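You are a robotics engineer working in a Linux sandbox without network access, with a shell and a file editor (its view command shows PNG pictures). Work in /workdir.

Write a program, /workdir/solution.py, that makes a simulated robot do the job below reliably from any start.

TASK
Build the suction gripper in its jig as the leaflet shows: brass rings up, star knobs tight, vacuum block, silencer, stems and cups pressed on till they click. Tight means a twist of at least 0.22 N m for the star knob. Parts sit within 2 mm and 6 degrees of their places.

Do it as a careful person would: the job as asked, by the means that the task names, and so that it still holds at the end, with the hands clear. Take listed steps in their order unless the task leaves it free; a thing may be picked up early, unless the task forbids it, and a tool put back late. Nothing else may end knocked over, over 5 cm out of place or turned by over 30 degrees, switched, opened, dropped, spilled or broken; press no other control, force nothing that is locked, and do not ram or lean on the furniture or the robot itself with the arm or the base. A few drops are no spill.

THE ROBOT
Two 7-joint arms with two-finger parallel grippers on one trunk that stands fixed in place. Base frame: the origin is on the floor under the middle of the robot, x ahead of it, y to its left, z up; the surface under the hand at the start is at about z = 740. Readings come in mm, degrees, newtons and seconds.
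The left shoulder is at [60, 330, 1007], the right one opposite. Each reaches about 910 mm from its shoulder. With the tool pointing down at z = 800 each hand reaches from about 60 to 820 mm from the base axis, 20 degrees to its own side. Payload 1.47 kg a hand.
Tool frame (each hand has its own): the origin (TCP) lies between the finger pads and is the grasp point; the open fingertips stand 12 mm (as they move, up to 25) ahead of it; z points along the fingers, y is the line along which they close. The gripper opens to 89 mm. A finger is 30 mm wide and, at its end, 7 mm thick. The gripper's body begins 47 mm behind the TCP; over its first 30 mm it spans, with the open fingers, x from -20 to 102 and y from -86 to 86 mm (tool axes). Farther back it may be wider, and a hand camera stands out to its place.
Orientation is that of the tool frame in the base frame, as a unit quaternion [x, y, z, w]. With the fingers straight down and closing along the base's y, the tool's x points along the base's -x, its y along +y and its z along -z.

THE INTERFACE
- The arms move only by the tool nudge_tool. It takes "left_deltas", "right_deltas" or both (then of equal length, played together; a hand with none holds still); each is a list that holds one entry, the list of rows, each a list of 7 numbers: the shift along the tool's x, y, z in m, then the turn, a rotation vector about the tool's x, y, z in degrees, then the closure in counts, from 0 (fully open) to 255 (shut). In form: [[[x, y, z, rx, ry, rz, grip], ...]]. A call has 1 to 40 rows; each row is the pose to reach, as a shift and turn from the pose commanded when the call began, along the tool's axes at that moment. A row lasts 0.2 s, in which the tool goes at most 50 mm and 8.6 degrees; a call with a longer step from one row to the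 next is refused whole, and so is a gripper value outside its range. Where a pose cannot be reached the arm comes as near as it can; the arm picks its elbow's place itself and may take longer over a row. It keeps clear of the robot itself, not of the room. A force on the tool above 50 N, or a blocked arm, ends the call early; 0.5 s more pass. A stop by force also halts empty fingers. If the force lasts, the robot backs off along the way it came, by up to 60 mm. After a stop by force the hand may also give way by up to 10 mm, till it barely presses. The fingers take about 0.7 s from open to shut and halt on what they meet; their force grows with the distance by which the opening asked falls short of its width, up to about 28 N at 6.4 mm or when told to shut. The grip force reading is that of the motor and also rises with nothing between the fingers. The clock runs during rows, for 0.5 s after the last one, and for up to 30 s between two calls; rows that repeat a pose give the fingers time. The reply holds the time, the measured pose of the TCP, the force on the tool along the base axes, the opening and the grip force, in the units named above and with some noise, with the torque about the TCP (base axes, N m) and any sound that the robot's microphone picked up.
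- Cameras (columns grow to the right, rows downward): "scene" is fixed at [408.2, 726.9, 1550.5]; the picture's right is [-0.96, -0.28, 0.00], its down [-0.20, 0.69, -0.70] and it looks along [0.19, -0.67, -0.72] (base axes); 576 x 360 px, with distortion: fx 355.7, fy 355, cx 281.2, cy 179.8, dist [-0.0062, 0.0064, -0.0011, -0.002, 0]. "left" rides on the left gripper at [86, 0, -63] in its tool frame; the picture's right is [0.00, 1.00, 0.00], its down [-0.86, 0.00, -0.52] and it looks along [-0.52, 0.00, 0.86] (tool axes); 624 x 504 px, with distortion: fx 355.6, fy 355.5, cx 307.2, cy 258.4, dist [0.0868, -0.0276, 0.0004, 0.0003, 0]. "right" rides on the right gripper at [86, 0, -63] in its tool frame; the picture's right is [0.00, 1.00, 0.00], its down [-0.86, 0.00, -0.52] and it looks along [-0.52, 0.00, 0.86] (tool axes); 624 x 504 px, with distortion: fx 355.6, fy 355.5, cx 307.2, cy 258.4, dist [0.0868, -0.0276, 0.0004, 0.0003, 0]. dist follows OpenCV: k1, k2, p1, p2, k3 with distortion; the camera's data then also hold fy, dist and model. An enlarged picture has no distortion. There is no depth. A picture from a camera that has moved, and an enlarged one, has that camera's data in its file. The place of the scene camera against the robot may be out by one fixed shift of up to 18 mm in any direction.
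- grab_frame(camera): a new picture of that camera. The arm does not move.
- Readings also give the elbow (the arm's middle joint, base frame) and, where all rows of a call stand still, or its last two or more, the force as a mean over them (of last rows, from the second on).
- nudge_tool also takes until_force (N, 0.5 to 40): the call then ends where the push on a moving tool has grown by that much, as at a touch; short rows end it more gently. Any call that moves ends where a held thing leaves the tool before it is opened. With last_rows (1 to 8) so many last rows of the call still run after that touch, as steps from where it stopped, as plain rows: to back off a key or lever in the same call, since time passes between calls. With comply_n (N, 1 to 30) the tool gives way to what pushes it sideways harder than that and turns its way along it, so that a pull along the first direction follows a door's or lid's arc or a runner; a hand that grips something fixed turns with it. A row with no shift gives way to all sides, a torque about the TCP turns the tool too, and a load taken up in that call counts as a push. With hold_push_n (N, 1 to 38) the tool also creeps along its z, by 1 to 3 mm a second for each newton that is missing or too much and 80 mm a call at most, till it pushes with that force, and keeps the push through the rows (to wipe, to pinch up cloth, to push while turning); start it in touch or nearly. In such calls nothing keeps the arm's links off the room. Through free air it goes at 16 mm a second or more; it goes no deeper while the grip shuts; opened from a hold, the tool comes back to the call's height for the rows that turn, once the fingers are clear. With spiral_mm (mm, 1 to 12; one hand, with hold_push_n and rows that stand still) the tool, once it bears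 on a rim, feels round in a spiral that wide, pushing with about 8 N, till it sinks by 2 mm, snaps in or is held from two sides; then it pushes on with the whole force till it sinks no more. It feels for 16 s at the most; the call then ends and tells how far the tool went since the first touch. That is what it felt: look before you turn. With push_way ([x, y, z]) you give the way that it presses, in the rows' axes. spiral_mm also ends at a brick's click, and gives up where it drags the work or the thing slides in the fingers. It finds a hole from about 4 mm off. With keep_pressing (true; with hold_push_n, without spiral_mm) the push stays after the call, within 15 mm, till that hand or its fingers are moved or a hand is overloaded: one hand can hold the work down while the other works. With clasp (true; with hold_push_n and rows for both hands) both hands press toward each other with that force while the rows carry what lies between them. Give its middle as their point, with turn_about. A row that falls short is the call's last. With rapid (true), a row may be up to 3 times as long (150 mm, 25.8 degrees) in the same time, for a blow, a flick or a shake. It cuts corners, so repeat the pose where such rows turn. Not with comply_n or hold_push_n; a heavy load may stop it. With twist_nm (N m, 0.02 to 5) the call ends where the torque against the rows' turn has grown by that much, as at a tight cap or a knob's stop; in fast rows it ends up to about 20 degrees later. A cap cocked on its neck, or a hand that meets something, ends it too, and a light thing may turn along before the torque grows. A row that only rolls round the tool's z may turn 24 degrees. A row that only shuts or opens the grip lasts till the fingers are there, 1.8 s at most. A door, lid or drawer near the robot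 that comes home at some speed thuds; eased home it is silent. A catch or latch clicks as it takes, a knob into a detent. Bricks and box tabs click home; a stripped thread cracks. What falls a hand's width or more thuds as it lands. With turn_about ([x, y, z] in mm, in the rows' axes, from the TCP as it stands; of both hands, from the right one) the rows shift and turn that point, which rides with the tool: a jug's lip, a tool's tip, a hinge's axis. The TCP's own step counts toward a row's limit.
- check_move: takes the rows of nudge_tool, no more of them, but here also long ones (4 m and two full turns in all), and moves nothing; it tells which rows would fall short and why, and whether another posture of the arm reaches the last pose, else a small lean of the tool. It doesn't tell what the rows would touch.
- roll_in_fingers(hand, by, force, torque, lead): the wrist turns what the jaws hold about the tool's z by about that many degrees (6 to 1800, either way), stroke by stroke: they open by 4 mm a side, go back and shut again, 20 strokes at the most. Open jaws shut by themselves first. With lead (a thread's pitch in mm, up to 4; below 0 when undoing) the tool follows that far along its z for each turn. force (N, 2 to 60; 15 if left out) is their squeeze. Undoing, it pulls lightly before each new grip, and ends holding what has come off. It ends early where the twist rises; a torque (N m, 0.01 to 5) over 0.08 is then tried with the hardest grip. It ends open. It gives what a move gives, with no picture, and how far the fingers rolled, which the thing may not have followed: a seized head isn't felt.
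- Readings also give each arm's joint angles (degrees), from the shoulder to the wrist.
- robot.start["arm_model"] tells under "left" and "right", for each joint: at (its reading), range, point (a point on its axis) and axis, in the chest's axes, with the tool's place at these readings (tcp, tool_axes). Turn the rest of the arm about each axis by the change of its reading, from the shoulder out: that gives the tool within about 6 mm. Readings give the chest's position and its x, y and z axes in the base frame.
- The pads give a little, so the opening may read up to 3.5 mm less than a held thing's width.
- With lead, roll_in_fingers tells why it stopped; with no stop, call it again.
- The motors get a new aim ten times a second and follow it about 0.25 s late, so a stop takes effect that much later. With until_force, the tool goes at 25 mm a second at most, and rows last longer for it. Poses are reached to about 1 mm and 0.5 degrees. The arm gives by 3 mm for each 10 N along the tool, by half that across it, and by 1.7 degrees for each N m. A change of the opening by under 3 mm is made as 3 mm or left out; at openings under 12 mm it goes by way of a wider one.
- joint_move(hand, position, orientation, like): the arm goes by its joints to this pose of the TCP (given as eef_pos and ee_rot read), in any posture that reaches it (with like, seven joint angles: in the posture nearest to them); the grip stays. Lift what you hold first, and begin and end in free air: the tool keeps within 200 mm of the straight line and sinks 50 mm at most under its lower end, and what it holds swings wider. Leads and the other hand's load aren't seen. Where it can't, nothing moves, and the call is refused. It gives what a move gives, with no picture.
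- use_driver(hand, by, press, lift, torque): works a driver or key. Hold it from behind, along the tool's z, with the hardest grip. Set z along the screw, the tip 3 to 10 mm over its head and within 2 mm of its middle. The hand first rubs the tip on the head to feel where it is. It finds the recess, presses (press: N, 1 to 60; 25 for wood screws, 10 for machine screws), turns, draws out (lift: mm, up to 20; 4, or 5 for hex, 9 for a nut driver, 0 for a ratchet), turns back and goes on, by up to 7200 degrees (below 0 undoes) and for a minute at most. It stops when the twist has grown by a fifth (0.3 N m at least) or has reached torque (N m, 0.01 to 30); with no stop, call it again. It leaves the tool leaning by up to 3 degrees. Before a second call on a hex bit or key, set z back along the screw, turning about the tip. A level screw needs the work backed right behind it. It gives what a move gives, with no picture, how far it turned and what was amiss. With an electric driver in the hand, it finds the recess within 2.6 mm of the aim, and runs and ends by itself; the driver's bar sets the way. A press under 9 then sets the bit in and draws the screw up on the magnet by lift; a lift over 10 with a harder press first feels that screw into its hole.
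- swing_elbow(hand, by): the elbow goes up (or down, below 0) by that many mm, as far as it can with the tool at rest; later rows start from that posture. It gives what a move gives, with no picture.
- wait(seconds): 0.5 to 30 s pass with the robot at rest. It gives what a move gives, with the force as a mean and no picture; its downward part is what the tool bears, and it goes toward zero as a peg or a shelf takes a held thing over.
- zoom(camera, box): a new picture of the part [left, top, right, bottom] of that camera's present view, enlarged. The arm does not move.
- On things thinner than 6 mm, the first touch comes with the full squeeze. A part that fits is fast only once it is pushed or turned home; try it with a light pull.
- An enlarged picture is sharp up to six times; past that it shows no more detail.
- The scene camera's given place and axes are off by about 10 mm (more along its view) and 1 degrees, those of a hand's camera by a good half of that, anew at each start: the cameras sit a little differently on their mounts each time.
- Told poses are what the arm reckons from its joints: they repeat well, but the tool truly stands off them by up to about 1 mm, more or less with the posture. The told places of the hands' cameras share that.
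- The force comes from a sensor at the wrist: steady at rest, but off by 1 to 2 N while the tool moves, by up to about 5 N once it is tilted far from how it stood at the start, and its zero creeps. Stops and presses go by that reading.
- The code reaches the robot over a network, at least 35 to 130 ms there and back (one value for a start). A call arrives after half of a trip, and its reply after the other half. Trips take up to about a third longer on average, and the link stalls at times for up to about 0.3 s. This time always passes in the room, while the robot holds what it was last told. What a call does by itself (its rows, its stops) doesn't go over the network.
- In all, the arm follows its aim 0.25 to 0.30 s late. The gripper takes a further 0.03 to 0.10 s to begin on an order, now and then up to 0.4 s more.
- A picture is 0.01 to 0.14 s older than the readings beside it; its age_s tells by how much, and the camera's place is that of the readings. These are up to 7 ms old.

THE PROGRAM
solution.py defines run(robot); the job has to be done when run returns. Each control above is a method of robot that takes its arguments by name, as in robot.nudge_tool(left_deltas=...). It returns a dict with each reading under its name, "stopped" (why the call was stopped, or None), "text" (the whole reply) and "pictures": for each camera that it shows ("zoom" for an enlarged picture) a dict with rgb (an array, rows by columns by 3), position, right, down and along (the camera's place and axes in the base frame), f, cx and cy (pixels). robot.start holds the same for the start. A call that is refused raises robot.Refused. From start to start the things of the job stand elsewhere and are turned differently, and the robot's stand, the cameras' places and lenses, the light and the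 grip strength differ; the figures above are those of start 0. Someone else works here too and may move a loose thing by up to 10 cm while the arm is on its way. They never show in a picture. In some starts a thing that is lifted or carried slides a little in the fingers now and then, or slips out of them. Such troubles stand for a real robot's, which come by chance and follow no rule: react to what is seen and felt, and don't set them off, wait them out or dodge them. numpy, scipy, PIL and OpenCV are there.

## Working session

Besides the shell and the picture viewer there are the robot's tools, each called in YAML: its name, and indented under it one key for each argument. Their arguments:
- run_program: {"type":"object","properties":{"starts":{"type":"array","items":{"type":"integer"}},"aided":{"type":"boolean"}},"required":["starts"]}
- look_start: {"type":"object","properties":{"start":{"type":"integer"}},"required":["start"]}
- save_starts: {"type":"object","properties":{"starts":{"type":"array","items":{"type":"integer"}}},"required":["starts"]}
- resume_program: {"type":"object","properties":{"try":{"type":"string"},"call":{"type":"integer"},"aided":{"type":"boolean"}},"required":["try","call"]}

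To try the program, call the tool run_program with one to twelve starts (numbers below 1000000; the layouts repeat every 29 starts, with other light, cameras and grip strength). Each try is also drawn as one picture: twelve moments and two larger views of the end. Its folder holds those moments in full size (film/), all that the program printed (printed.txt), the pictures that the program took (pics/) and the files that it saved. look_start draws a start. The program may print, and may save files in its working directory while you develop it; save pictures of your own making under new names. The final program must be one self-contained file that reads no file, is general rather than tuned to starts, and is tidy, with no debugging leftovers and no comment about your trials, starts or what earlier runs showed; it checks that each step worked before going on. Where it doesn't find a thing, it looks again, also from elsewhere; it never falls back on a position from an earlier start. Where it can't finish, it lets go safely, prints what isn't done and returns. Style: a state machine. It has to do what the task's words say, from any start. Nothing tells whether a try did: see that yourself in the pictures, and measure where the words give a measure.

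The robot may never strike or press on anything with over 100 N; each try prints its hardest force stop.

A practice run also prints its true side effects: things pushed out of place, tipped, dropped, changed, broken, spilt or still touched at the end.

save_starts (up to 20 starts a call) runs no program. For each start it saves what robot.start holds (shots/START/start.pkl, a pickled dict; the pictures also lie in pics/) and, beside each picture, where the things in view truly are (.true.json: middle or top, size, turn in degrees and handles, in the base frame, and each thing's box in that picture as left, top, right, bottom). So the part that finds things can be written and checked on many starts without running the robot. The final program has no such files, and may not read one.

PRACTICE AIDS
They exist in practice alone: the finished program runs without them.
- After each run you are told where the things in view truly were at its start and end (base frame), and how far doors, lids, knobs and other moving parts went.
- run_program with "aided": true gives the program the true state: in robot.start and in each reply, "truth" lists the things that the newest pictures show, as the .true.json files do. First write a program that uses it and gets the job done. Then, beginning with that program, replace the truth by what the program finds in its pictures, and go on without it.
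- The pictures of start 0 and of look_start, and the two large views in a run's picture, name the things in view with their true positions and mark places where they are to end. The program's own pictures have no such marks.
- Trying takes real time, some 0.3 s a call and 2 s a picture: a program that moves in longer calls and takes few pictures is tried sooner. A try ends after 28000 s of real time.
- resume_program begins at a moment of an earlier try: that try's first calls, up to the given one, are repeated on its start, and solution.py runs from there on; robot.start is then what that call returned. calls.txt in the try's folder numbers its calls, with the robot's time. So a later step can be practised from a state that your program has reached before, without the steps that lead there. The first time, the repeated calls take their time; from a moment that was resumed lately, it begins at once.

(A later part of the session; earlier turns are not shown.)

```bash
cd /workdir; cat src/f_plan.py
```

```text
# ------------------------------------------------------------------ planning

STANDOFF, LIFT = 70.0, 55.0
ROOMY, LINK_RADIUS, SHOULDER_RADIUS = 7.0, 58.0, 122.0
SWIVELS = np.array([0, 20, -15, 40])
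TILTS = (0, -10, 10, -20, 20, -32, 32, -45, 45)
LEANS = ((0, 0), (0, 4), (0, 8), (2, 8), (4, 8))
RISES = ((0, 0, 0), (0, 0, 60), (60, 0, 0), (70, 0, 70), (150, 0, 150), (0, 200, 0), (70, 200, 70), (280, 0, 280),
         (150, 200, 150), (70, 350, 70), (280, 300, 280))
TRUNK = Thing(Kind('trunk', Shape([(-150, 125, -400, 400, 0, 330, 0)], grain=25.0)), shift(z=TABLE))


@dataclass(eq=False)
class Stop:
    """A tool pose at which the fingers go between `opening` and `width`, on a part `span` wide at `target`.

    The tool comes from `before` and goes on to `after`, with the elbow at `swivel` and at least `least` of room.
    """
    cost: float
    pose: np.ndarray
    before: np.ndarray
    after: np.ndarray
    width: float = 0.0
    span: float = 0.0
    target: np.ndarray = None
    opening: float = 0.0
    swivel: float = 0.0
    least: float = 0.0


@dataclass(eq=False)
class Carry:
    """A part's way from where it lies to its seat, or else to a better spot or to the other hand's carry."""
    hand: Hand
    part: Thing
    take: Stop
    leave: Stop
    seat: Seat = None
    sequel: object = None

    @property
    def cost(self):
        return self.take.cost + self.leave.cost


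def hand_at(pose, opening):
    return Thing(Kind('hand', gripper_shape(round(opening))), pose)


def gaps(shape, pose, things, limit):
    """The gap between a shape at a pose and each thing that is near it, up to the limit."""
    points, back = apply(pose, shape.skin), inv(pose)
    low, high = points.min(0) - limit, points.max(0) + limit
    for thing in things:
        if np.linalg.norm(np.clip(thing.centre, low, high) - thing.centre) < thing.shape.radius:
            theirs, ours = apply(thing.pose, thing.shape.skin), apply(inv(thing.pose), points)
            theirs = apply(back, theirs[within(theirs, low, high)])
            ours = ours[within(ours, thing.shape.bounds[0] - limit, thing.shape.bounds[1] + limit)]
            yield min(shape.distance(theirs).min(initial=limit), thing.shape.distance(ours).min(initial=limit))


def crowding(shape, pose, things, least):
    """What it costs that things are close to a shape at a pose; infinite if one is closer than `least`."""
    cost = 0.0
    for gap in gaps(shape, pose, things, ROOMY):
        if gap < least:
            return np.inf
        cost += (ROOMY - gap) ** 2 / 20
    return cost


def passes(shape, poses, things, least):
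    """Whether a shape keeps `least` from the things at all the poses."""
    return all(crowding(shape, pose, things, least) < np.inf for pose in poses)


def headroom(shape, pose):
    return apply(pose, shape.skin)[:, 2].min() - TABLE


def landed(kind, pose):
    """A part as it lies once it is let go at a pose."""
    return Thing(kind, raised(pose, -headroom(kind.shape, pose)))


def link_gap(side, joints, things):
    """The least gap between the forearm and the bench, the things on it or the other arm's shoulder."""
    _, elbow, wrist = arm_frames(side, joints)
    points = np.vstack([elbow, spaced(elbow, wrist, 50), wrist])
    near = [t for t in things if np.linalg.norm(points - t.centre, axis=1).min() < t.shape.radius + 90]
    distances = [t.shape.distance(apply(inv(t.pose), points)).min() for t in near if t is not TRUNK]
    shoulder = np.hypot(*(wrist - SHOULDER[side] * [1, -1, 1])[:2]) - SHOULDER_RADIUS
    return min([points[:, 2].min() - TABLE, shoulder, *distances]) - LINK_RADIUS


def reach(side, paths):
    """For each path of tool poses: the best swivel of the elbow, and what the strain costs (infinite: out of reach)."""
    costs = []
    for swivel in SWIVELS:
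        joints, room = solve_arm(side, paths, swivel)
        room = room.reshape(paths.shape[:2]).min(1)
        smooth = np.abs(np.diff(joints.reshape(*paths.shape[:2], 7), axis=1)).max((1, 2), initial=0) < 50
        costs.append(np.where((room > 3) & smooth, np.maximum(20 - room, 0) / 10 + abs(swivel) / 100, np.inf))
    return SWIVELS[np.argmin(costs, axis=0)], np.min(costs, axis=0)


def pinches(part):
    """All the ways to set the fingers on a part."""
    axes_of, standing = part.pose[:3, :3], abs(part.pose[2, 2]) > 0.9
    for pinch in part.kind.pinches:
        centre = apply(part.pose, pinch.centre)
        if pinch.axis is not None:
            axes = [axes_of @ pinch.axis]
        elif standing:
            axes = [axes_of @ apply(turn(z=a), Y) for a in range(0, 180, 15)]
        else:
            axes = [unit(np.cross(UP, axes_of[:, 2]))]
        width = min(pinch.width, part.kind.grip_opening + 4) if part.kind.grip_opening else pinch.width
        dip = abs(axes[0][2]) * (width / 2 + 7)
        floor = max(centre[2] - pinch.depth - 6 * (not standing), TABLE + 1.5 + dip)
        for axis, sign, tilt in itertools.product([a for a in axes if abs(a[2]) < 0.3], SIDES, TILTS):
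            pose = pointing(centre, axis * axis[2] - UP, np.cross(UP, sign * axis)) @ turn(y=tilt)
            for offset in (0, -6, 6, -12, 12):
                inset = (centre[2] + offset * pose[2, 0] - 15 * abs(pose[2, 0]) - floor) / -pose[2, 2]
                if inset + pinch.face > 3:
                    tool = pose @ shift(offset, 0, inset - fingertip(width))
                    cost = pinch.cost + abs(tilt) / 20 + abs(offset) / 15 + max(0, 6 - inset - pinch.face) / 3
                    yield Stop(cost, tool, tool @ shift(z=-STANDOFF), raised(tool, LIFT), width, pinch.width, part.pose)


def lifted(side, joints, height):
    """The posture near the given one that holds the tool higher."""
    if not height:
        return joints
    goal = raised(arm_frames(side, joints)[0], height)
    low, high = JOINT_LOW + [3, 3, 3, 41, 3, 3, 3], JOINT_HIGH - 3

    def errors(angles):
        return np.r_[vector(inv(goal) @ arm_frames(side, angles)[0]) * [1, 1, 1, 2, 2, 2], 0.3 * (angles - joints)]

    return least_squares(errors, np.clip(joints, low + 0.1, high - 0.1), bounds=(low, high), xtol=1e-3).x


def best_of(options):
    """The cheapest (stop, hand); a parked hand counts as dearer."""
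    return min(options, key=lambda option: option[0].cost + 0.6 * option[1].parked if option[0] else np.inf)


class Planner:
    """Chooses grasps, places and ways that the arms can reach without meeting anything."""

    def __init__(self, bench, hands):
        self.bench, self.hands = bench, hands
        self.failed = []

    def workable(self, hand, stops, things, check):
        """The stops that are in reach and pass the check, the cheapest first; check(stop) is the cost of its room."""
        if not stops:
            return
        swivels, strains = reach(hand.side, np.array([(s.before, s.pose, s.after) for s in stops]))
        poses = np.array([stop.pose for stop in stops])
        for pose in self.failed:
            strains += 2.0 * (np.abs((poses - pose)[:, :3] * [60, 60, 60, 1]).max((1, 2)) < 20)
        queue = sorted((stops[i].cost + strains[i], i, None) for i in np.flatnonzero(strains < np.inf))
        while queue:
            cost, i, checked = heapq.heappop(queue)
            if checked:
                yield replace(checked, cost=cost)
                continue
            stop = replace(stops[i], swivel=swivels[i])
            cost += check(stop)
            if cost < np.inf and link_gap(hand.side, solve_arm(hand.side, stop.pose, stop.swivel)[0][0], things) > 0:
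                heapq.heappush(queue, (cost, i, stop))

    @staticmethod
    def finger_room(stop, part, things, least):
        """The cost of the room for the open and the shut fingers; sets how far they open."""
        shut = gripper_shape(round(stop.width))
        cost = crowding(shut, stop.pose, things, least) / 2 if headroom(shut, stop.pose) > 0.8 else np.inf
        if cost == np.inf:
            return cost
        options = []
        for spare, extra in ((12, 0.0), (6, 0.8)):
            fingers = gripper_shape(round(stop.span + spare))
            if passes(fingers, [stop.pose], [part], 0.3):
                options.append((crowding(fingers, stop.pose, things, least) / 2 + extra, stop.span + spare))
                if options[-1][0] < 0.8:
                    break
        extra, stop.opening = min(options, default=(np.inf, 0))
        return cost + extra

    def takes(self, hand, part, things, least=1.0):
        """The workable ways for this hand to take the part."""
        def check(stop):
            cost = self.finger_room(stop, part, things, least)
            fingers, offset = gripper_shape(round(stop.opening)), inv(stop.pose) @ part.pose
            way = [stop.pose @ shift(z=-distance) for distance in (30, STANDOFF)]
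            if cost == np.inf or not passes(fingers, way, things, least):
                return np.inf
            for after in (stop.after, stop.before):
                way = np.array([shift(*(after - stop.pose)[:3, 3] * k) @ stop.pose for k in (0.3, 0.6, 1)])
                if passes(fingers, way, things, least - 1) and passes(part.shape, way @ offset, things, -1.5):
                    stop.after, stop.least = after, least
                    return cost
            return np.inf

        return self.workable(hand, list(pinches(part)), things, check)

    def still_free(self, take, pose, part):
        """Whether the fingers have room at a grasp that has been moved to the pose."""
        fingers, things = gripper_shape(round(take.opening)), self.bench.things(part)
        return min(gaps(fingers, pose, things, 1.0), default=1.0) >= take.least - 0.7

    def leaves(self, hand, kind, take, targets, things, seated):
        """The workable ways to leave a part, held as in `take`, at one of the (cost, pose) targets."""
        def check(stop):
            part = Thing(kind, stop.target)
            cost = self.finger_room(stop, part, things, 0.3)
            fingers = gripper_shape(round(stop.opening))
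            if cost == np.inf or not passes(fingers, [raised(stop.pose, h) for h in (15, 40)], things, 0.3):
                return np.inf
            return cost + (0 if seated else crowding(kind.shape, stop.target, things, 5.0))

        grip = inv(take.target) @ take.pose
        spins = [turn(z=a) for a in range(0, 360, 180 if kind.keyed else 15)]
        stops = []
        for (cost, target), spin in itertools.product(targets, spins):
            pose = target @ spin @ grip
            if abs(pose[2, 1]) < 0.2 and pose[2, 2] < (0.25 if seated else -0.45):
                above = raised(pose, LIFT + kind.entry * seated)
                stops.append(Stop(cost, pose, above, above, take.width, take.span, target @ spin))
        return self.workable(hand, stops, things, check)

    def direct(self, part, seat, things, bound=np.inf, least=1.0):
        """The cheapest carry that brings the part straight to its seat, if one costs less than the bound."""
        best, target = None, raised(self.bench.place_of(seat), part.kind.proud)
        for hand in self.by_distance(part.centre):
            for count, take in enumerate(self.takes(hand, part, things, least)):
                if take.cost >= bound or (best and count > 12):
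                    break
                leave = next(self.leaves(hand, part.kind, take, [(0.0, target)], things, True), None)
                if leave and take.cost + leave.cost < bound:
                    best = Carry(hand, part, take, leave, seat)
                    bound = best.cost - 0.2
        return best

    def free_spots(self, part, things, near):
        """Ways to lay the part on the mat, away from other things and close to a point, as (cost, pose)."""
        bench, kind = self.bench, part.kind
        points = grid(*(np.arange(low, high, 30) for low, high in zip(bench.mat[0] + 60, bench.mat[1] - 30)), [TABLE])
        room = np.min([t.shape.distance(apply(inv(t.pose), points + height * UP))
                       for t in things + bench.future for height in (5, 55)], axis=0)
        lack = np.maximum(min(kind.shape.radius, 60) + 45 - room, 0)
        costs = lack / 10 + np.linalg.norm((points - near)[:, :2], axis=1) / 120
        targets = []
        for _ in range(10):
            i = costs.argmin()
            for (rank, rest), drop in itertools.product(enumerate(kind.rests), (0, 6, 12)):
                yaws = range(0, 360, 30) if kind.keyed or abs(rest[2, 2]) < 0.9 else [0]
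                pose = resting(rest, kind.shape, TABLE + drop)
                targets += [(costs[i] + rank + drop / 2, shift(*points[i, :2]) @ turn(z=yaw) @ pose) for yaw in yaws]
            costs[np.linalg.norm(points - points[i], axis=1) < 80] = np.inf
        return targets

    def transfer(self, part, things, seat=None, least=1.0, further=False):
        """A carry that lays the part on a free spot.

        Given a seat, the part must get there from that spot: directly, or with `further` by one more transfer.
        """
        onward = self.transfer if further else self.direct
        targets = self.free_spots(part, things, self.bench.place_of(seat)[:3, 3] if seat else part.centre)
        targets = [(cost, pose) for cost, pose in targets if pose[2, 2] > -0.9 or further or seat is None]
        misses = 0
        for hand in self.by_distance(part.centre):
            for take in self.takes(hand, part, things, least):
                while leave := next(self.leaves(hand, part.kind, take, targets, things, False), None):
                    moved = landed(part.kind, leave.target)
                    if seat is None or onward(part=moved, things=things, seat=seat):
                        return Carry(hand, part, take, leave)
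                    misses += 1
                    if misses == 6:
                        return None
                    targets = [(cost, pose) for cost, pose in targets if abs(pose[2, 2] - moved.pose[2, 2]) > 0.1
                               or np.hypot(*(apply(pose, part.shape.centre) - moved.centre)[:2]) > 10]
        return None

    def handing_over(self, part, seat):
        """A carry that holds an overturned long part up, so that the other hand can take it the right way round."""
        if part.shape.radius < 60 or part.pose[2, 2] > 0.9:
            return None
        things, place = self.obstacles(part), self.bench.place_of(seat)
        grasps = [replace(grasp, opening=grasp.span + 12) for grasp in pinches(Thing(part.kind, place))]
        for giver, taker in itertools.permutations(self.by_distance(part.centre)):
            pairs = itertools.product(itertools.islice(self.takes(giver, part, things), 80), grasps)
            for take, grasp in sorted(pairs, key=lambda pair: pair[0].cost + pair[1].cost)[:4000]:
                first, second = inv(part.pose) @ take.pose, inv(place) @ grasp.pose
                if abs(first[0, 3] - second[0, 3]) > 50:
                    leave = next(self.leaves(taker, part.kind, grasp, [(0.0, place)], things, True), None)
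                    meeting = leave and self.meeting(giver, take, taker, grasp, things)
                    if meeting:
                        return Carry(giver, part, take, meeting[0], sequel=Carry(taker, part, meeting[1], leave, seat))
        return None

    def meeting(self, giver, first, taker, second, things):
        """Two hands' grasps on one part, moved to where both hands reach them over the bench."""
        def moved(stop, target):
            pose = target @ inv(stop.target) @ stop.pose
            back = pose @ shift(z=-STANDOFF)
            return replace(stop, cost=target[2, 3] / 100, pose=pose, before=back, after=back, target=target)

        def check(stop):
            return crowding(gripper_shape(round(stop.opening)), stop.pose, things, ROOMY)

        one, other = moved(first, UPRIGHT), moved(second, UPRIGHT)
        if not passes(gripper_shape(round(one.opening)), [one.pose], [hand_at(other.pose, other.opening)], ROOMY):
            return None
        points = grid([self.bench.mat[0, 0] + 120], (-80, 0, 80), (TABLE + 200, TABLE + 280))
        turns = [turn(*angles) for angles in Rotation.create_group('O').as_rotvec(degrees=True)]
        targets = [shift(*point) @ turn(z=yaw) @ way for point in points for yaw in (0, 45) for way in turns]
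        offers = self.workable(giver, [moved(first, target) for target in targets], things, check)
        pairs = [(offer, catch) for offer in offers
                 for catch in self.workable(taker, [moved(second, offer.target)], things, check)]
        return min(pairs, key=lambda pair: pair[0].cost + pair[1].cost, default=None)

    def unloading(self, hand):
        """A carry that lays down the part that the hand holds."""
        part, things = Thing(hand.held.kind, hand.pose @ hand.held.offset), self.obstacles()
        take = Stop(0.0, hand.pose, hand.pose, hand.pose, hand.opening, hand.opening + 4, part.pose)
        leaves = self.leaves(hand, part.kind, take, self.free_spots(part, things, part.centre), things, False)
        return next((Carry(hand, part, take, leave) for leave in leaves), None)

    def obstacles(self, *without):
        return self.bench.things(*without) + [TRUNK]

    def by_distance(self, point):
        return sorted(self.hands, key=lambda hand: np.linalg.norm(SHOULDER[hand.side] - point))

    def next_carry(self, seat):
        """The carry that brings the seat's filling on: a direct one, a transfer, or one that clears the way."""
        bench = self.bench
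        parts = sorted((p for p in bench.loose if p.kind is seat.kind),
                       key=lambda p: np.linalg.norm(p.centre - bench.place_of(seat)[:3, 3]))
        blockers = [other for part in parts for other in bench.loose
                    if other is not part and next(gaps(part.shape, part.pose, [other], 45), 45) < 45]
        for least in (1.0, -1.5):
            best = None
            for part in parts:
                best = self.direct(part, seat, self.obstacles(part), best.cost - 0.5 if best else np.inf, least) or best
            transfers = (self.transfer(part, self.obstacles(part), seat, least, further)
                         for further in (False, True) for part in parts)
            handings = (self.handing_over(part, seat) for part in parts)
            clearings = (self.transfer(other, self.obstacles(other), None, least) for other in blockers)
            carry = next(filter(None, itertools.chain([best], handings, transfers, clearings)), None)
            if carry:
                return carry
        return None

    def clearing(self):
        """A carry for a part that could no longer be taken once the gripper is built over it."""
        bench, future = self.bench, self.bench.future
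        for part in bench.loose:
            things = self.obstacles(part)
            column = apply(part.pose, part.shape.skin) * [1, 1, 0] + (TABLE + 56) * UP
            if part.kind is not ARM and any(t.shape.distance(apply(inv(t.pose), column)).min() < 45 for t in future):
                hand = self.by_distance(part.centre)[0]
                if next(self.takes(hand, part, things + future), Stop(np.inf, *[None] * 3)).cost > 2.5:
                    carry = self.transfer(part, things)
                    if carry:
                        return carry
        return None

    def from_above(self, point, width, part):
        """The best hand and pose for bringing the fingertips, `width` apart, straight down on a point of a part."""
        things, fingers = self.obstacles(part), gripper_shape(round(width))
        options = []
        for hand in self.hands:
            outward, stops = unit((point - SHOULDER[hand.side]) * [1, 1, 0]), []
            for leans, roll in itertools.product(LEANS, range(0, 360, 15)):
                back = turn(z=roll) @ shift(z=-fingertip(width))
                pose, high = (pointing(point, np.radians(lean) * outward - UP, outward) @ back for lean in leans)
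                stops.append(Stop(leans[0] + leans[1] / 6, pose, raised(high, 42), raised(pose, 8)))
            stop = next(self.workable(hand, stops, things, lambda s: crowding(fingers, s.pose, things, 1.0)), None)
            options.append((stop, hand))
        return best_of(options)

    def viewpoint(self, point, distance, used=()):
        """The best hand and pose for a picture of a point, from a direction unlike the used ones."""
        things, fingers, stops = self.obstacles(), gripper_shape(89), []
        for slant, azimuth in [(0, 0), *itertools.product((18, 36), range(0, 360, 45))]:
            way = apply(turn(z=azimuth) @ turn(y=slant), UP)
            cost = slant / 30 + sum(3 * max(0, 1 - angle_between(way, other) / 30) for other in used)
            cost += 3 * any(t.hides(point[None], point + distance * way)[0] for t in things)
            for roll in range(0, 360, 45):
                pose = pointing(point + distance * way, -way, apply(turn(z=roll), X)) @ inv(MOUNT)
                stops.append(Stop(cost, pose, pose, pose))

        def check(stop):
            return 0.0 if min(gaps(fingers, stop.pose, things, 40), default=40) > 30 else np.inf

        return best_of([(next(self.workable(hand, stops, things, check), None), hand) for hand in self.hands])

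    def route(self, hand, goal):
        """The postures through which the arm gets to the goal posture without meeting anything."""
        things = self.bench.things()
        other = next(h for h in self.hands if h is not hand)
        others = [hand_at(other.pose, other.opening)]
        if other.held:
            others.append(Thing(other.held.kind, other.pose @ other.held.offset))
        bodies = [(gripper_shape(round(hand.opening)), UPRIGHT)]
        if hand.held:
            bodies.append((hand.held.kind.shape, hand.held.offset))

        def room(joints):
            tool = arm_frames(hand.side, joints)[0]
            placed = [(shape, tool @ offset) for shape, offset in bodies]
            nearest = [min((gap for body in placed for gap in gaps(*body, group, 20)), default=20)
                       for group in (things, others)]
            lowest = min(headroom(*body) for body in placed)
            return np.minimum([link_gap(hand.side, joints, things) + 15, lowest - 10, *nearest], 20)

        def clear(a, b):
            steps = spaced(0, 1, 3 / max(np.abs(b - a).max(), 1))
            return all((room(a + (b - a) * k) > margins).all() for k in steps)

        margins = np.minimum(room(hand.joints), room(goal)) - 4
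        for first, middle, last in RISES:
            start, end = lifted(hand.side, hand.joints, first), lifted(hand.side, goal, last)
            between = lifted(hand.side, (start + end) / 2, middle)
            vias = [via for via, rise in ((start, first), (between, middle), (end, last)) if rise]
            if all(clear(a, b) for a, b in zip([hand.joints, *vias], [*vias, goal])):
                return [*vias, goal]
        raise Setback('no free way for the arm')
```

```bash
cd /workdir; cat src/g_task.py
```

```text
# ------------------------------------------------------------------ the job

HOVER = 22.0
PROBE_RINGS = [[], *(sorted(circle(0, 0, 0, radius, 1.4)[0].tolist()) for radius in (1.4, 2.7))]
PRESS_LIMIT = 42.0
TIGHT, THREAD_PITCH = 0.3, 1.25
MOST_SETBACKS, MOST_SEARCHES, MOST_STATES = 40, 5, 400


class State(Enum):
    SURVEY = auto()
    CHOOSE = auto()
    SEARCH = auto()
    PICK = auto()
    HAND_OVER = auto()
    SET_DOWN = auto()
    INSERT = auto()
    INSPECT = auto()
    FASTEN = auto()
    REVIEW = auto()
    RECOVER = auto()
    FINISH = auto()


def overhead(x, y):
    """The tool pose that has the camera looking straight down on a point of the bench."""
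    return pointing((x, y, TABLE + 410), -UP, -Y) @ inv(MOUNT)


def misfit(pose, place, kind):
    """How far a part is from a place: sideways and upward in mm, and its lean and its turn in degrees."""
    offset = pose[:3, 3] - place[:3, 3]
    spin = abs(wrap(heading(pose[:, 0]) - heading(place[:, 0]), 180)) if kind.keyed else 0.0
    return np.hypot(*offset[:2]), offset[2], angle_between(pose[:3, 2], place[:3, 2]), spin


class Builder:
    """The state machine; each state has a method that does its work and returns the next state."""

    def __init__(self, robot):
        self.robot = robot
        self.hands = [Hand(robot, side) for side in ('right', 'left')]
        self.bench = Bench()
        self.planner = Planner(self.bench, self.hands)
        self.hand = self.hands[0]
        self.seat = self.carry = self.touch = self.outlook = self.lost_at = self.trouble = None
        self.setbacks = self.vain_searches = 0

    def run(self):
        work = {State.SURVEY: self.survey, State.SEARCH: self.search, State.CHOOSE: self.choose,
                State.PICK: self.pick, State.HAND_OVER: self.hand_over, State.SET_DOWN: self.set_down,
                State.INSERT: self.insert, State.INSPECT: self.inspect, State.FASTEN: self.fasten,
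                State.REVIEW: self.review, State.RECOVER: self.recover}
        state = State.SURVEY
        for _ in range(MOST_STATES):
            if state is State.FINISH:
                break
            try:
                state = work[state]()
            except (Setback, self.robot.Refused, ValueError) as trouble:
                self.trouble, self.setbacks = trouble, self.setbacks + 1
                state = State.RECOVER if self.setbacks < MOST_SETBACKS else State.FINISH
        self.finish()

    # -------------------------------------------------------------- getting about

    def travel(self, hand, pose, swivel=0.0):
        """Bring the hand to a pose in free air, with the other one out of its way."""
        for other in self.hands:
            if other is not hand and not other.parked:
                self.park(other)
        self.hand, hand.parked = hand, False
        self.drive(hand, pose, swivel)

    def park(self, hand):
        self.drive(hand, overhead(380, 560 * np.sign(SHOULDER[hand.side][1])), 0.0)
        hand.parked = True

    def drive(self, hand, pose, swivel):
        goal = solve_arm(hand.side, pose, swivel)[0][0]
        if np.abs(goal - hand.joints).max() < 25 and np.linalg.norm(vector(inv(hand.aim) @ pose)) < 8:
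            return
        legs, refusals = self.planner.route(hand, goal), 0
        while legs:
            if hand.jump(pose if len(legs) == 1 else arm_frames(hand.side, legs[0])[0], legs[0]):
                legs.pop(0)
            elif hand.stopped or refusals == 3:
                raise Setback('the arm did not get through')
            else:
                refusals += 1
                legs.insert(0, (hand.joints + legs[0]) / 2)

    def register(self, views, hiders=()):
        """Tie the pictures to the jig; gives the move from the bench's frame to the one that the arm now tells."""
        bench, spread = self.bench, (1.5, 1.5, 1.5, 0.25, 0.25, 0.25)
        drift = fit([bench.jig, *bench.built], views[:1], spread, 3.0, [*hiders, *bench.loose])
        for view in views:
            view.rebase(inv(drift))
        hiders = [Thing(t.kind, inv(drift) @ t.pose) for t in hiders]
        if bench.built:
            move = fit(bench.built, views, (1.0, 1.0, 0.001, 0.001, 0.001, 0.4), 2.5, [bench.jig, *hiders])
            for part in bench.built:
                part.pose = move @ part.pose
        return drift

    # -------------------------------------------------------------- finding things

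    def find_jig(self):
        views = [hand.first_view for hand in self.hands]
        for point in ((550, 0), (550, -200), (450, 200), None):
            found = [jig for view in views
                     for jig in search(JIG, UPRIGHT, [view], [], lambda points: points[:, 0] > 200, tries=2)]
            jig = max(found, key=lambda t: t.quality, default=None)
            if jig and jig.quality > 0.3:
                return jig
            if point:
                self.travel(self.hand, overhead(*point))
                views = [self.hand.look()]
        raise Setback('the jig is not to be seen')

    def survey(self):
        """Calibrate both cameras on the jig, and map the bench from above."""
        bench, wide, overheads = self.bench, [], []
        bench.jig, places = self.find_jig(), []
        middle = bench.jig.pose[:3, 3]
        for hand in self.hands:
            outward, side = unit((middle - SHOULDER[hand.side]) * [1, 1, 0]), np.sign(SHOULDER[hand.side][1])
            way, views = unit(0.27 * outward - UP), []
            for roll in (-135, -45, 45, 135):
                self.travel(hand, pointing(middle - 245 * way, way, outward) @ turn(z=roll))
                views.append(hand.look())
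            for y in middle[1] + side * np.array([10, 225, 435]):
                self.travel(hand, overhead(middle[0] + 10, y))
                views.append(hand.look())
                overheads += [views[-1], *(hand.zoom(views[-1], (middle[0] + x, y, TABLE), 320) for x in (-100, 130))]
            hand.camera.correction = np.eye(4)
            places.append(calibrate(hand.camera, views[:5], bench.jig))
            if places[-1].quality < 0.6:
                raise Setback('the camera could not be calibrated on the jig')
            wide += views
        bench.jig.pose = places[0].pose @ small(vector(inv(places[0].pose) @ places[1].pose) / 2)
        bench.map_out(wide)
        bench.find(overheads)
        return State.SEARCH

    def search(self):
        """Look for the missing parts: around the place where one was lost, and then all over the bench."""
        bench = self.bench
        start = bench.jig.centre if self.lost_at is None else self.lost_at
        low, high = bench.mat + [(100, 20), (40, -20)]
        points = grid(np.linspace(low[0], high[0], 3), np.linspace(low[1], high[1], 5), [TABLE])
        points = [start * [1, 1, 0] + TABLE * UP] * 2 + sorted(points, key=lambda p: np.linalg.norm(p - start))
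        used = []
        for i, point in enumerate(points):
            if not any(map(bench.missing, PARTS)):
                break
            stop, hand = self.planner.viewpoint(point, 360, used if i < 2 or self.vain_searches else ())
            if stop:
                self.travel(hand, stop.pose, stop.swivel)
                views = hand.study(point, 300)
                used = [-views[0].pose[:3, 2]]
                bench.confirm(views[1:], point, 200)
                for kind in filter(bench.missing, PARTS):
                    self.follow_up(hand, views, kind)
        self.lost_at = None
        return State.CHOOSE

    def follow_up(self, hand, views, kind):
        """Enlarge the places where the pictures may show a missing part, and take in those that do."""
        bench, checked = self.bench, []
        for suspect in bench.suspects(kind, views, 4):
            point, radius = suspect.centre, kind.shape.radius
            if len(checked) < 4 and bench.is_new(suspect) and all(np.linalg.norm(point - p) > radius for p in checked):
                checked.append(point)
                close = hand.zoom(views[0], point, 2 * radius + 30)
                options = [locate(suspect, [close], bench.things()), *bench.suspects(kind, [close], 1)]
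                best = max(options, key=lambda t: t.quality)
                if best.quality > CERTAIN and bench.is_new(best):
                    bench.loose.append(best)

    def choose(self):
        """Take up the next step of the leaflet."""
        bench = self.bench
        self.seat = seat = next((seat for seat in bench.seats if not seat.done), None)
        if seat is None:
            return State.REVIEW
        if seat.part:
            return State.INSPECT
        if self.vain_searches > MOST_SEARCHES:
            return State.FINISH
        if not any(part.kind is seat.kind for part in bench.loose):
            self.vain_searches += 1
            return State.SEARCH
        self.carry = (seat.kind is ARM and self.planner.clearing()) or self.planner.next_carry(seat)
        if self.carry:
            return State.PICK
        self.lost_at = next(part.centre for part in bench.loose if part.kind is seat.kind)
        bench.loose = [part for part in bench.loose if part.kind is not seat.kind]
        self.vain_searches += 1
        return State.SEARCH

    # -------------------------------------------------------------- carrying

    def pick(self):
        """Look at the part from close by, take it and lift it."""
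        bench, hand, part, take = self.bench, self.carry.hand, self.carry.part, self.carry.take
        self.touch, self.lost_at = take.pose, part.centre
        self.travel(hand, take.before, take.swivel)
        hand.move_fingers(take.opening)
        bench.confirm(hand.study(part.centre, 2 * part.shape.radius + 40), part.centre, 90)
        if part not in bench.loose:
            return State.SEARCH
        move = part.pose @ inv(take.target)
        pose = move @ take.pose
        if np.linalg.norm(vector(inv(take.pose) @ pose)) > 8 or not self.planner.still_free(take, pose, part):
            return State.CHOOSE
        bench.loose.remove(part)
        self.grasp(hand, take, pose, part)
        self.lost_at = None
        hand.step(*(take.after - take.pose)[:3, 3], speed=80)
        return State.INSERT if self.carry.seat else State.HAND_OVER if self.carry.sequel else State.SET_DOWN

    @staticmethod
    def grasp(hand, take, pose, part):
        """Go in along the fingers to the pose, and close them on the part."""
        hand.glide(pose @ shift(z=-55), 100)
        hand.glide(pose, 25, until_force=7)
        if np.linalg.norm(hand.pose[:3, 3] - pose[:3, 3]) > 4.5:
            raise Setback('the fingers met something on their way to the part')
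        hand.move_fingers(part.kind.grip_opening)
        if not take.width - 3.5 < hand.opening < take.width + 2.5:
            raise Setback('the fingers did not close on the part as they should')
        slack = vector(inv(hand.pose) @ pose)
        hand.held = Held(part.kind, shift(slack[0], 0, slack[2]) @ inv(pose) @ part.pose, part.kind.grip_opening + 1.2)

    def hand_over(self):
        """Hold the part up, and let the other hand take it."""
        giver, offer, taker, catch = self.hand, self.carry.leave, self.carry.sequel.hand, self.carry.sequel.take
        self.touch, kind = offer.pose, giver.held.kind
        self.travel(giver, offer.pose, offer.swivel)
        taker.parked = False
        self.drive(taker, catch.before, catch.swivel)
        taker.move_fingers(catch.opening)
        self.regard_held(giver, giver.study(apply(offer.target, kind.shape.centre), 2 * kind.shape.radius))
        part = Thing(kind, giver.pose @ giver.held.offset)
        try:
            self.grasp(taker, catch, part.pose @ inv(catch.target) @ catch.pose, part)
        except Setback:
            taker.move_fingers(catch.opening)
            taker.glide(catch.before)
            raise
        self.hand, self.carry, giver.held = taker, self.carry.sequel, None
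        giver.move_fingers(offer.opening)
        giver.glide(offer.after, 100)
        return State.INSERT

    def regard_held(self, hand, views):
        """Measure how the part now sits between the fingers."""
        held, tool = hand.held, views[0].tool
        squash = np.diag([1, min(1, hand.opening / CUP.pinches[0].width) if held.kind is CUP else 1, 1, 1])
        part = Thing(held.kind, tool @ squash @ held.offset)
        seen = in_fingers(part, views)
        if seen.quality < 0.35:
            raise Setback('the part does not sit in the fingers as it should')
        held.offset = inv(tool) @ seen.pose @ inv(part.pose) @ tool @ held.offset

    def tool_for(self, hand, place):
        """The tool pose nearest to the present one that has the held part at a place, or an equal one."""
        now = hand.aim @ hand.held.offset
        spin = vector(inv(place) @ now)[5]
        return place @ turn(z=180 * round(spin / 180) if hand.held.kind.keyed else spin) @ inv(hand.held.offset)

    def let_go(self, hand, opening):
        hand.held = None
        hand.move_fingers(opening)
        hand.step(z=LIFT, speed=100)

    def set_down(self):
        """Lay the held part on a free spot; one that is given up for lost is then searched for afresh."""
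        hand, leave = self.hand, self.carry.leave
        self.touch, kind = leave.pose, hand.held.kind
        self.travel(hand, leave.before, leave.swivel)
        hand.glide(raised(leave.pose, 15), 100)
        hand.glide(raised(leave.pose, -9), 15, until_force=3)
        self.let_go(hand, leave.opening)
        if self.lost_at is not None:
            return State.SEARCH
        self.bench.loose.append(landed(kind, leave.target))
        return State.CHOOSE

    def line_up(self, hand, seat):
        """The tool pose that brings the held part into its seat, from a look at both."""
        bench, kind = self.bench, seat.kind
        part = Thing(kind, hand.pose @ hand.held.offset)
        mouth = bench.place_of(seat)[:3, 3] + kind.entry * UP
        views = hand.study((mouth + part.centre) / 2, 2 * min(kind.shape.radius, 60) + 45)
        self.regard_held(hand, views)
        drift = self.register(views, [Thing(kind, hand.pose @ hand.held.offset)])
        if not bench.verify(views[0], (BEAM, ARM), [Thing(kind, views[0].tool @ hand.held.offset)]):
            raise Setback('a part has left its seat')
        if seat.parent:
            parent, lean = seat.parent.part, 1.5 if seat.parent.kind is STEM else 0.001
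            hiders = [Thing(kind, views[0].tool @ hand.held.offset), *bench.things(parent)]
            parent.pose = fit([parent], views, (0.7, 0.7, 0.001, lean, lean, 0.3), 1.5, hiders) @ parent.pose
        return self.tool_for(hand, drift @ raised(bench.place_of(seat), kind.proud))

    def insert(self):
        """Lower the held part into its seat, by eye and then by feel, and let it go."""
        hand, seat, leave = self.hand, self.seat, self.carry.leave
        self.touch, goal, depth = leave.pose, leave.pose, seat.kind.entry - seat.kind.proud
        self.travel(hand, leave.before, leave.swivel)
        hand.clicked = False
        for ring in PROBE_RINGS:
            for _ in range(3):
                hand.glide(raised(goal, depth + HOVER), 80)
                goal, before = self.line_up(hand, seat), goal
                if np.linalg.norm(vector(inv(before) @ goal)) < 4:
                    break
            if any(self.sinks_in(hand, shift(*probe) @ goal, depth) for probe in [(0, 0, 0), *ring]):
                seat.part = Thing(seat.kind, raised(self.bench.place_of(seat), seat.kind.proud))
                seat.fastened = hand.clicked or not seat.kind.proud
                self.let_go(hand, leave.opening)
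                return State.INSPECT
        raise Setback('the part does not go into its seat')

    @staticmethod
    def sinks_in(hand, goal, depth):
        """Lower the held part from `depth` over the goal till it touches; one that stays out is lifted again."""
        hand.glide(raised(goal, depth + 3), 60)
        unloaded = hand.force
        hand.glide(raised(goal, -1.5), 12, until_force=4)
        if 1.7 < (hand.pose - goal)[2, 3] < depth - 3:
            hand.bear_down(unloaded, 8, (hand.pose - goal)[2, 3])
        if (hand.pose - goal)[2, 3] < min(depth / 2 + 0.2, 4):
            return True
        hand.glide(raised(goal, depth + 3), 30)
        return False

    # -------------------------------------------------------------- fastening and checking

    def inspect(self):
        """See from above whether the part stands in its seat."""
        bench, seat = self.bench, self.seat
        part, kind = seat.part, seat.kind
        stop, hand = self.planner.from_above(apply(part.pose, kind.top * UP), kind.work_opening, part)
        if stop is None:
            raise Setback('there is no room over the part')
        self.travel(hand, stop.before, stop.swivel)
        hand.move_fingers(kind.work_opening)
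        views = hand.study(part.centre, 2 * kind.shape.radius + 30)
        seat.part = None
        drift = self.register(views, [part])
        place, others = bench.place_of(seat), bench.things()
        seen = seated(part, views, others)
        if seen.quality < (CERTAIN if kind is STEM else 0.3):
            self.lost_at = part.centre
            return State.SEARCH
        aside, above, lean, spin = misfit(seen.pose, place, kind)
        if aside > 2.5 or above > kind.proud + 4 or lean > 8 or spin > 5:
            bench.loose.append(seen)
            return State.CHOOSE
        seat.part = seen
        self.outlook = stop.before
        self.touch = shift(*apply(drift @ seen.pose, kind.top * UP) - apply(part.pose, kind.top * UP)) @ stop.pose
        seat.done = seat.fastened and above < 2
        return State.CHOOSE if seat.done else State.FASTEN

    def fasten(self):
        """Screw a knob tight, or press a part on till it clicks."""
        hand, seat = self.hand, self.seat
        seat.tries += 1
        if seat.tries > 4:
            return State.FINISH
        seat.fastened = self.screw(hand, self.touch) if seat.kind is KNOB else self.press(hand, self.touch)
        if seat.fastened:
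            seat.part.pose[2, 3] = self.bench.place_of(seat)[2, 3]
        hand.glide(raised(self.touch, 25), 100)
        hand.glide(self.outlook, 100)
        return State.INSPECT

    def screw(self, hand, pose):
        hand.glide(raised(pose, 20), 100)
        if not hand.glide(pose, 25, until_force=7):
            raise Setback('the fingers met something on their way to the knob')
        for _ in range(6):
            hand.read(self.robot.roll_in_fingers(hand=hand.side, by=720, force=30, torque=TIGHT, lead=THREAD_PITCH))
            hand.aim_fingers(hand.opening)
            if 'rose to the torque' in hand.text:
                return True
            height = max(hand.pose[2, 3], pose[2, 3] - KNOB.proud - 1)
            hand.glide(pointing((*pose[:2, 3], height), -UP, hand.pose[:3, 0]))
        return False

    def press(self, hand, pose):
        hand.glide(raised(pose, 5), 80)
        unloaded = hand.force
        hand.glide(raised(pose, -5), 10, until_force=3)
        hand.bear_down(unloaded, PRESS_LIMIT, 14, self.bench.brace_for(self.seat))
        hand.step(z=8, speed=30)
        return hand.clicked

    def review(self):
        """Look the finished gripper over; a part that no longer shows in its seat is taken up again."""
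        bench = self.bench
        stop, hand = self.planner.viewpoint(bench.jig.centre + 50 * UP, 330)
        self.travel(hand, stop.pose, stop.swivel)
        views = hand.study(bench.jig.centre + 50 * UP, 240)
        self.register(views)
        return State.FINISH if bench.verify(views[1], PARTS) else State.CHOOSE

    # -------------------------------------------------------------- when something goes wrong

    def recover(self):
        """Get the hand free and empty, and go on from what the cameras then show."""
        hand, bench = self.hand, self.bench
        if self.touch is not None and not isinstance(self.trouble, Dropped):
            self.planner.failed.append(self.touch)
        self.touch = None
        if isinstance(self.trouble, Dropped) and hand.held:
            self.lost_at, hand.held = apply(hand.pose @ hand.held.offset, hand.held.kind.shape.centre), None
        if not hand.held:
            hand.move_fingers(min(hand.opening + 12, FULL_OPENING))
        if hand.pose[2, 3] < TABLE + 180:
            hand.step(z=40, speed=60)
        if not hand.held:
            return State.SURVEY if bench.mat is None else State.SEARCH
        self.carry = self.planner.unloading(hand)
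        if self.carry is None:
            return State.FINISH
        self.lost_at = apply(self.carry.leave.target, hand.held.kind.shape.centre)
        return State.SET_DOWN

    def finish(self):
        """Let go safely, draw back and tell what is left undone."""
        for hand in self.hands:
            try:
                if hand.held:
                    hand.glide(shift(z=TABLE + 25 - hand.pose[2, 3]) @ hand.aim, 25, until_force=4)
                    self.let_go(hand, FULL_OPENING)
                self.park(hand)
            except (Setback, self.robot.Refused) as trouble:
                print(f'The {hand.side} hand could not draw back: {trouble}')
        undone = [seat.kind.name for seat in self.bench.seats if not seat.done]
        print('Not done: ' + ', '.join(undone) if undone else 'The suction gripper is built.')


def run(robot):
    Builder(robot).run()
```

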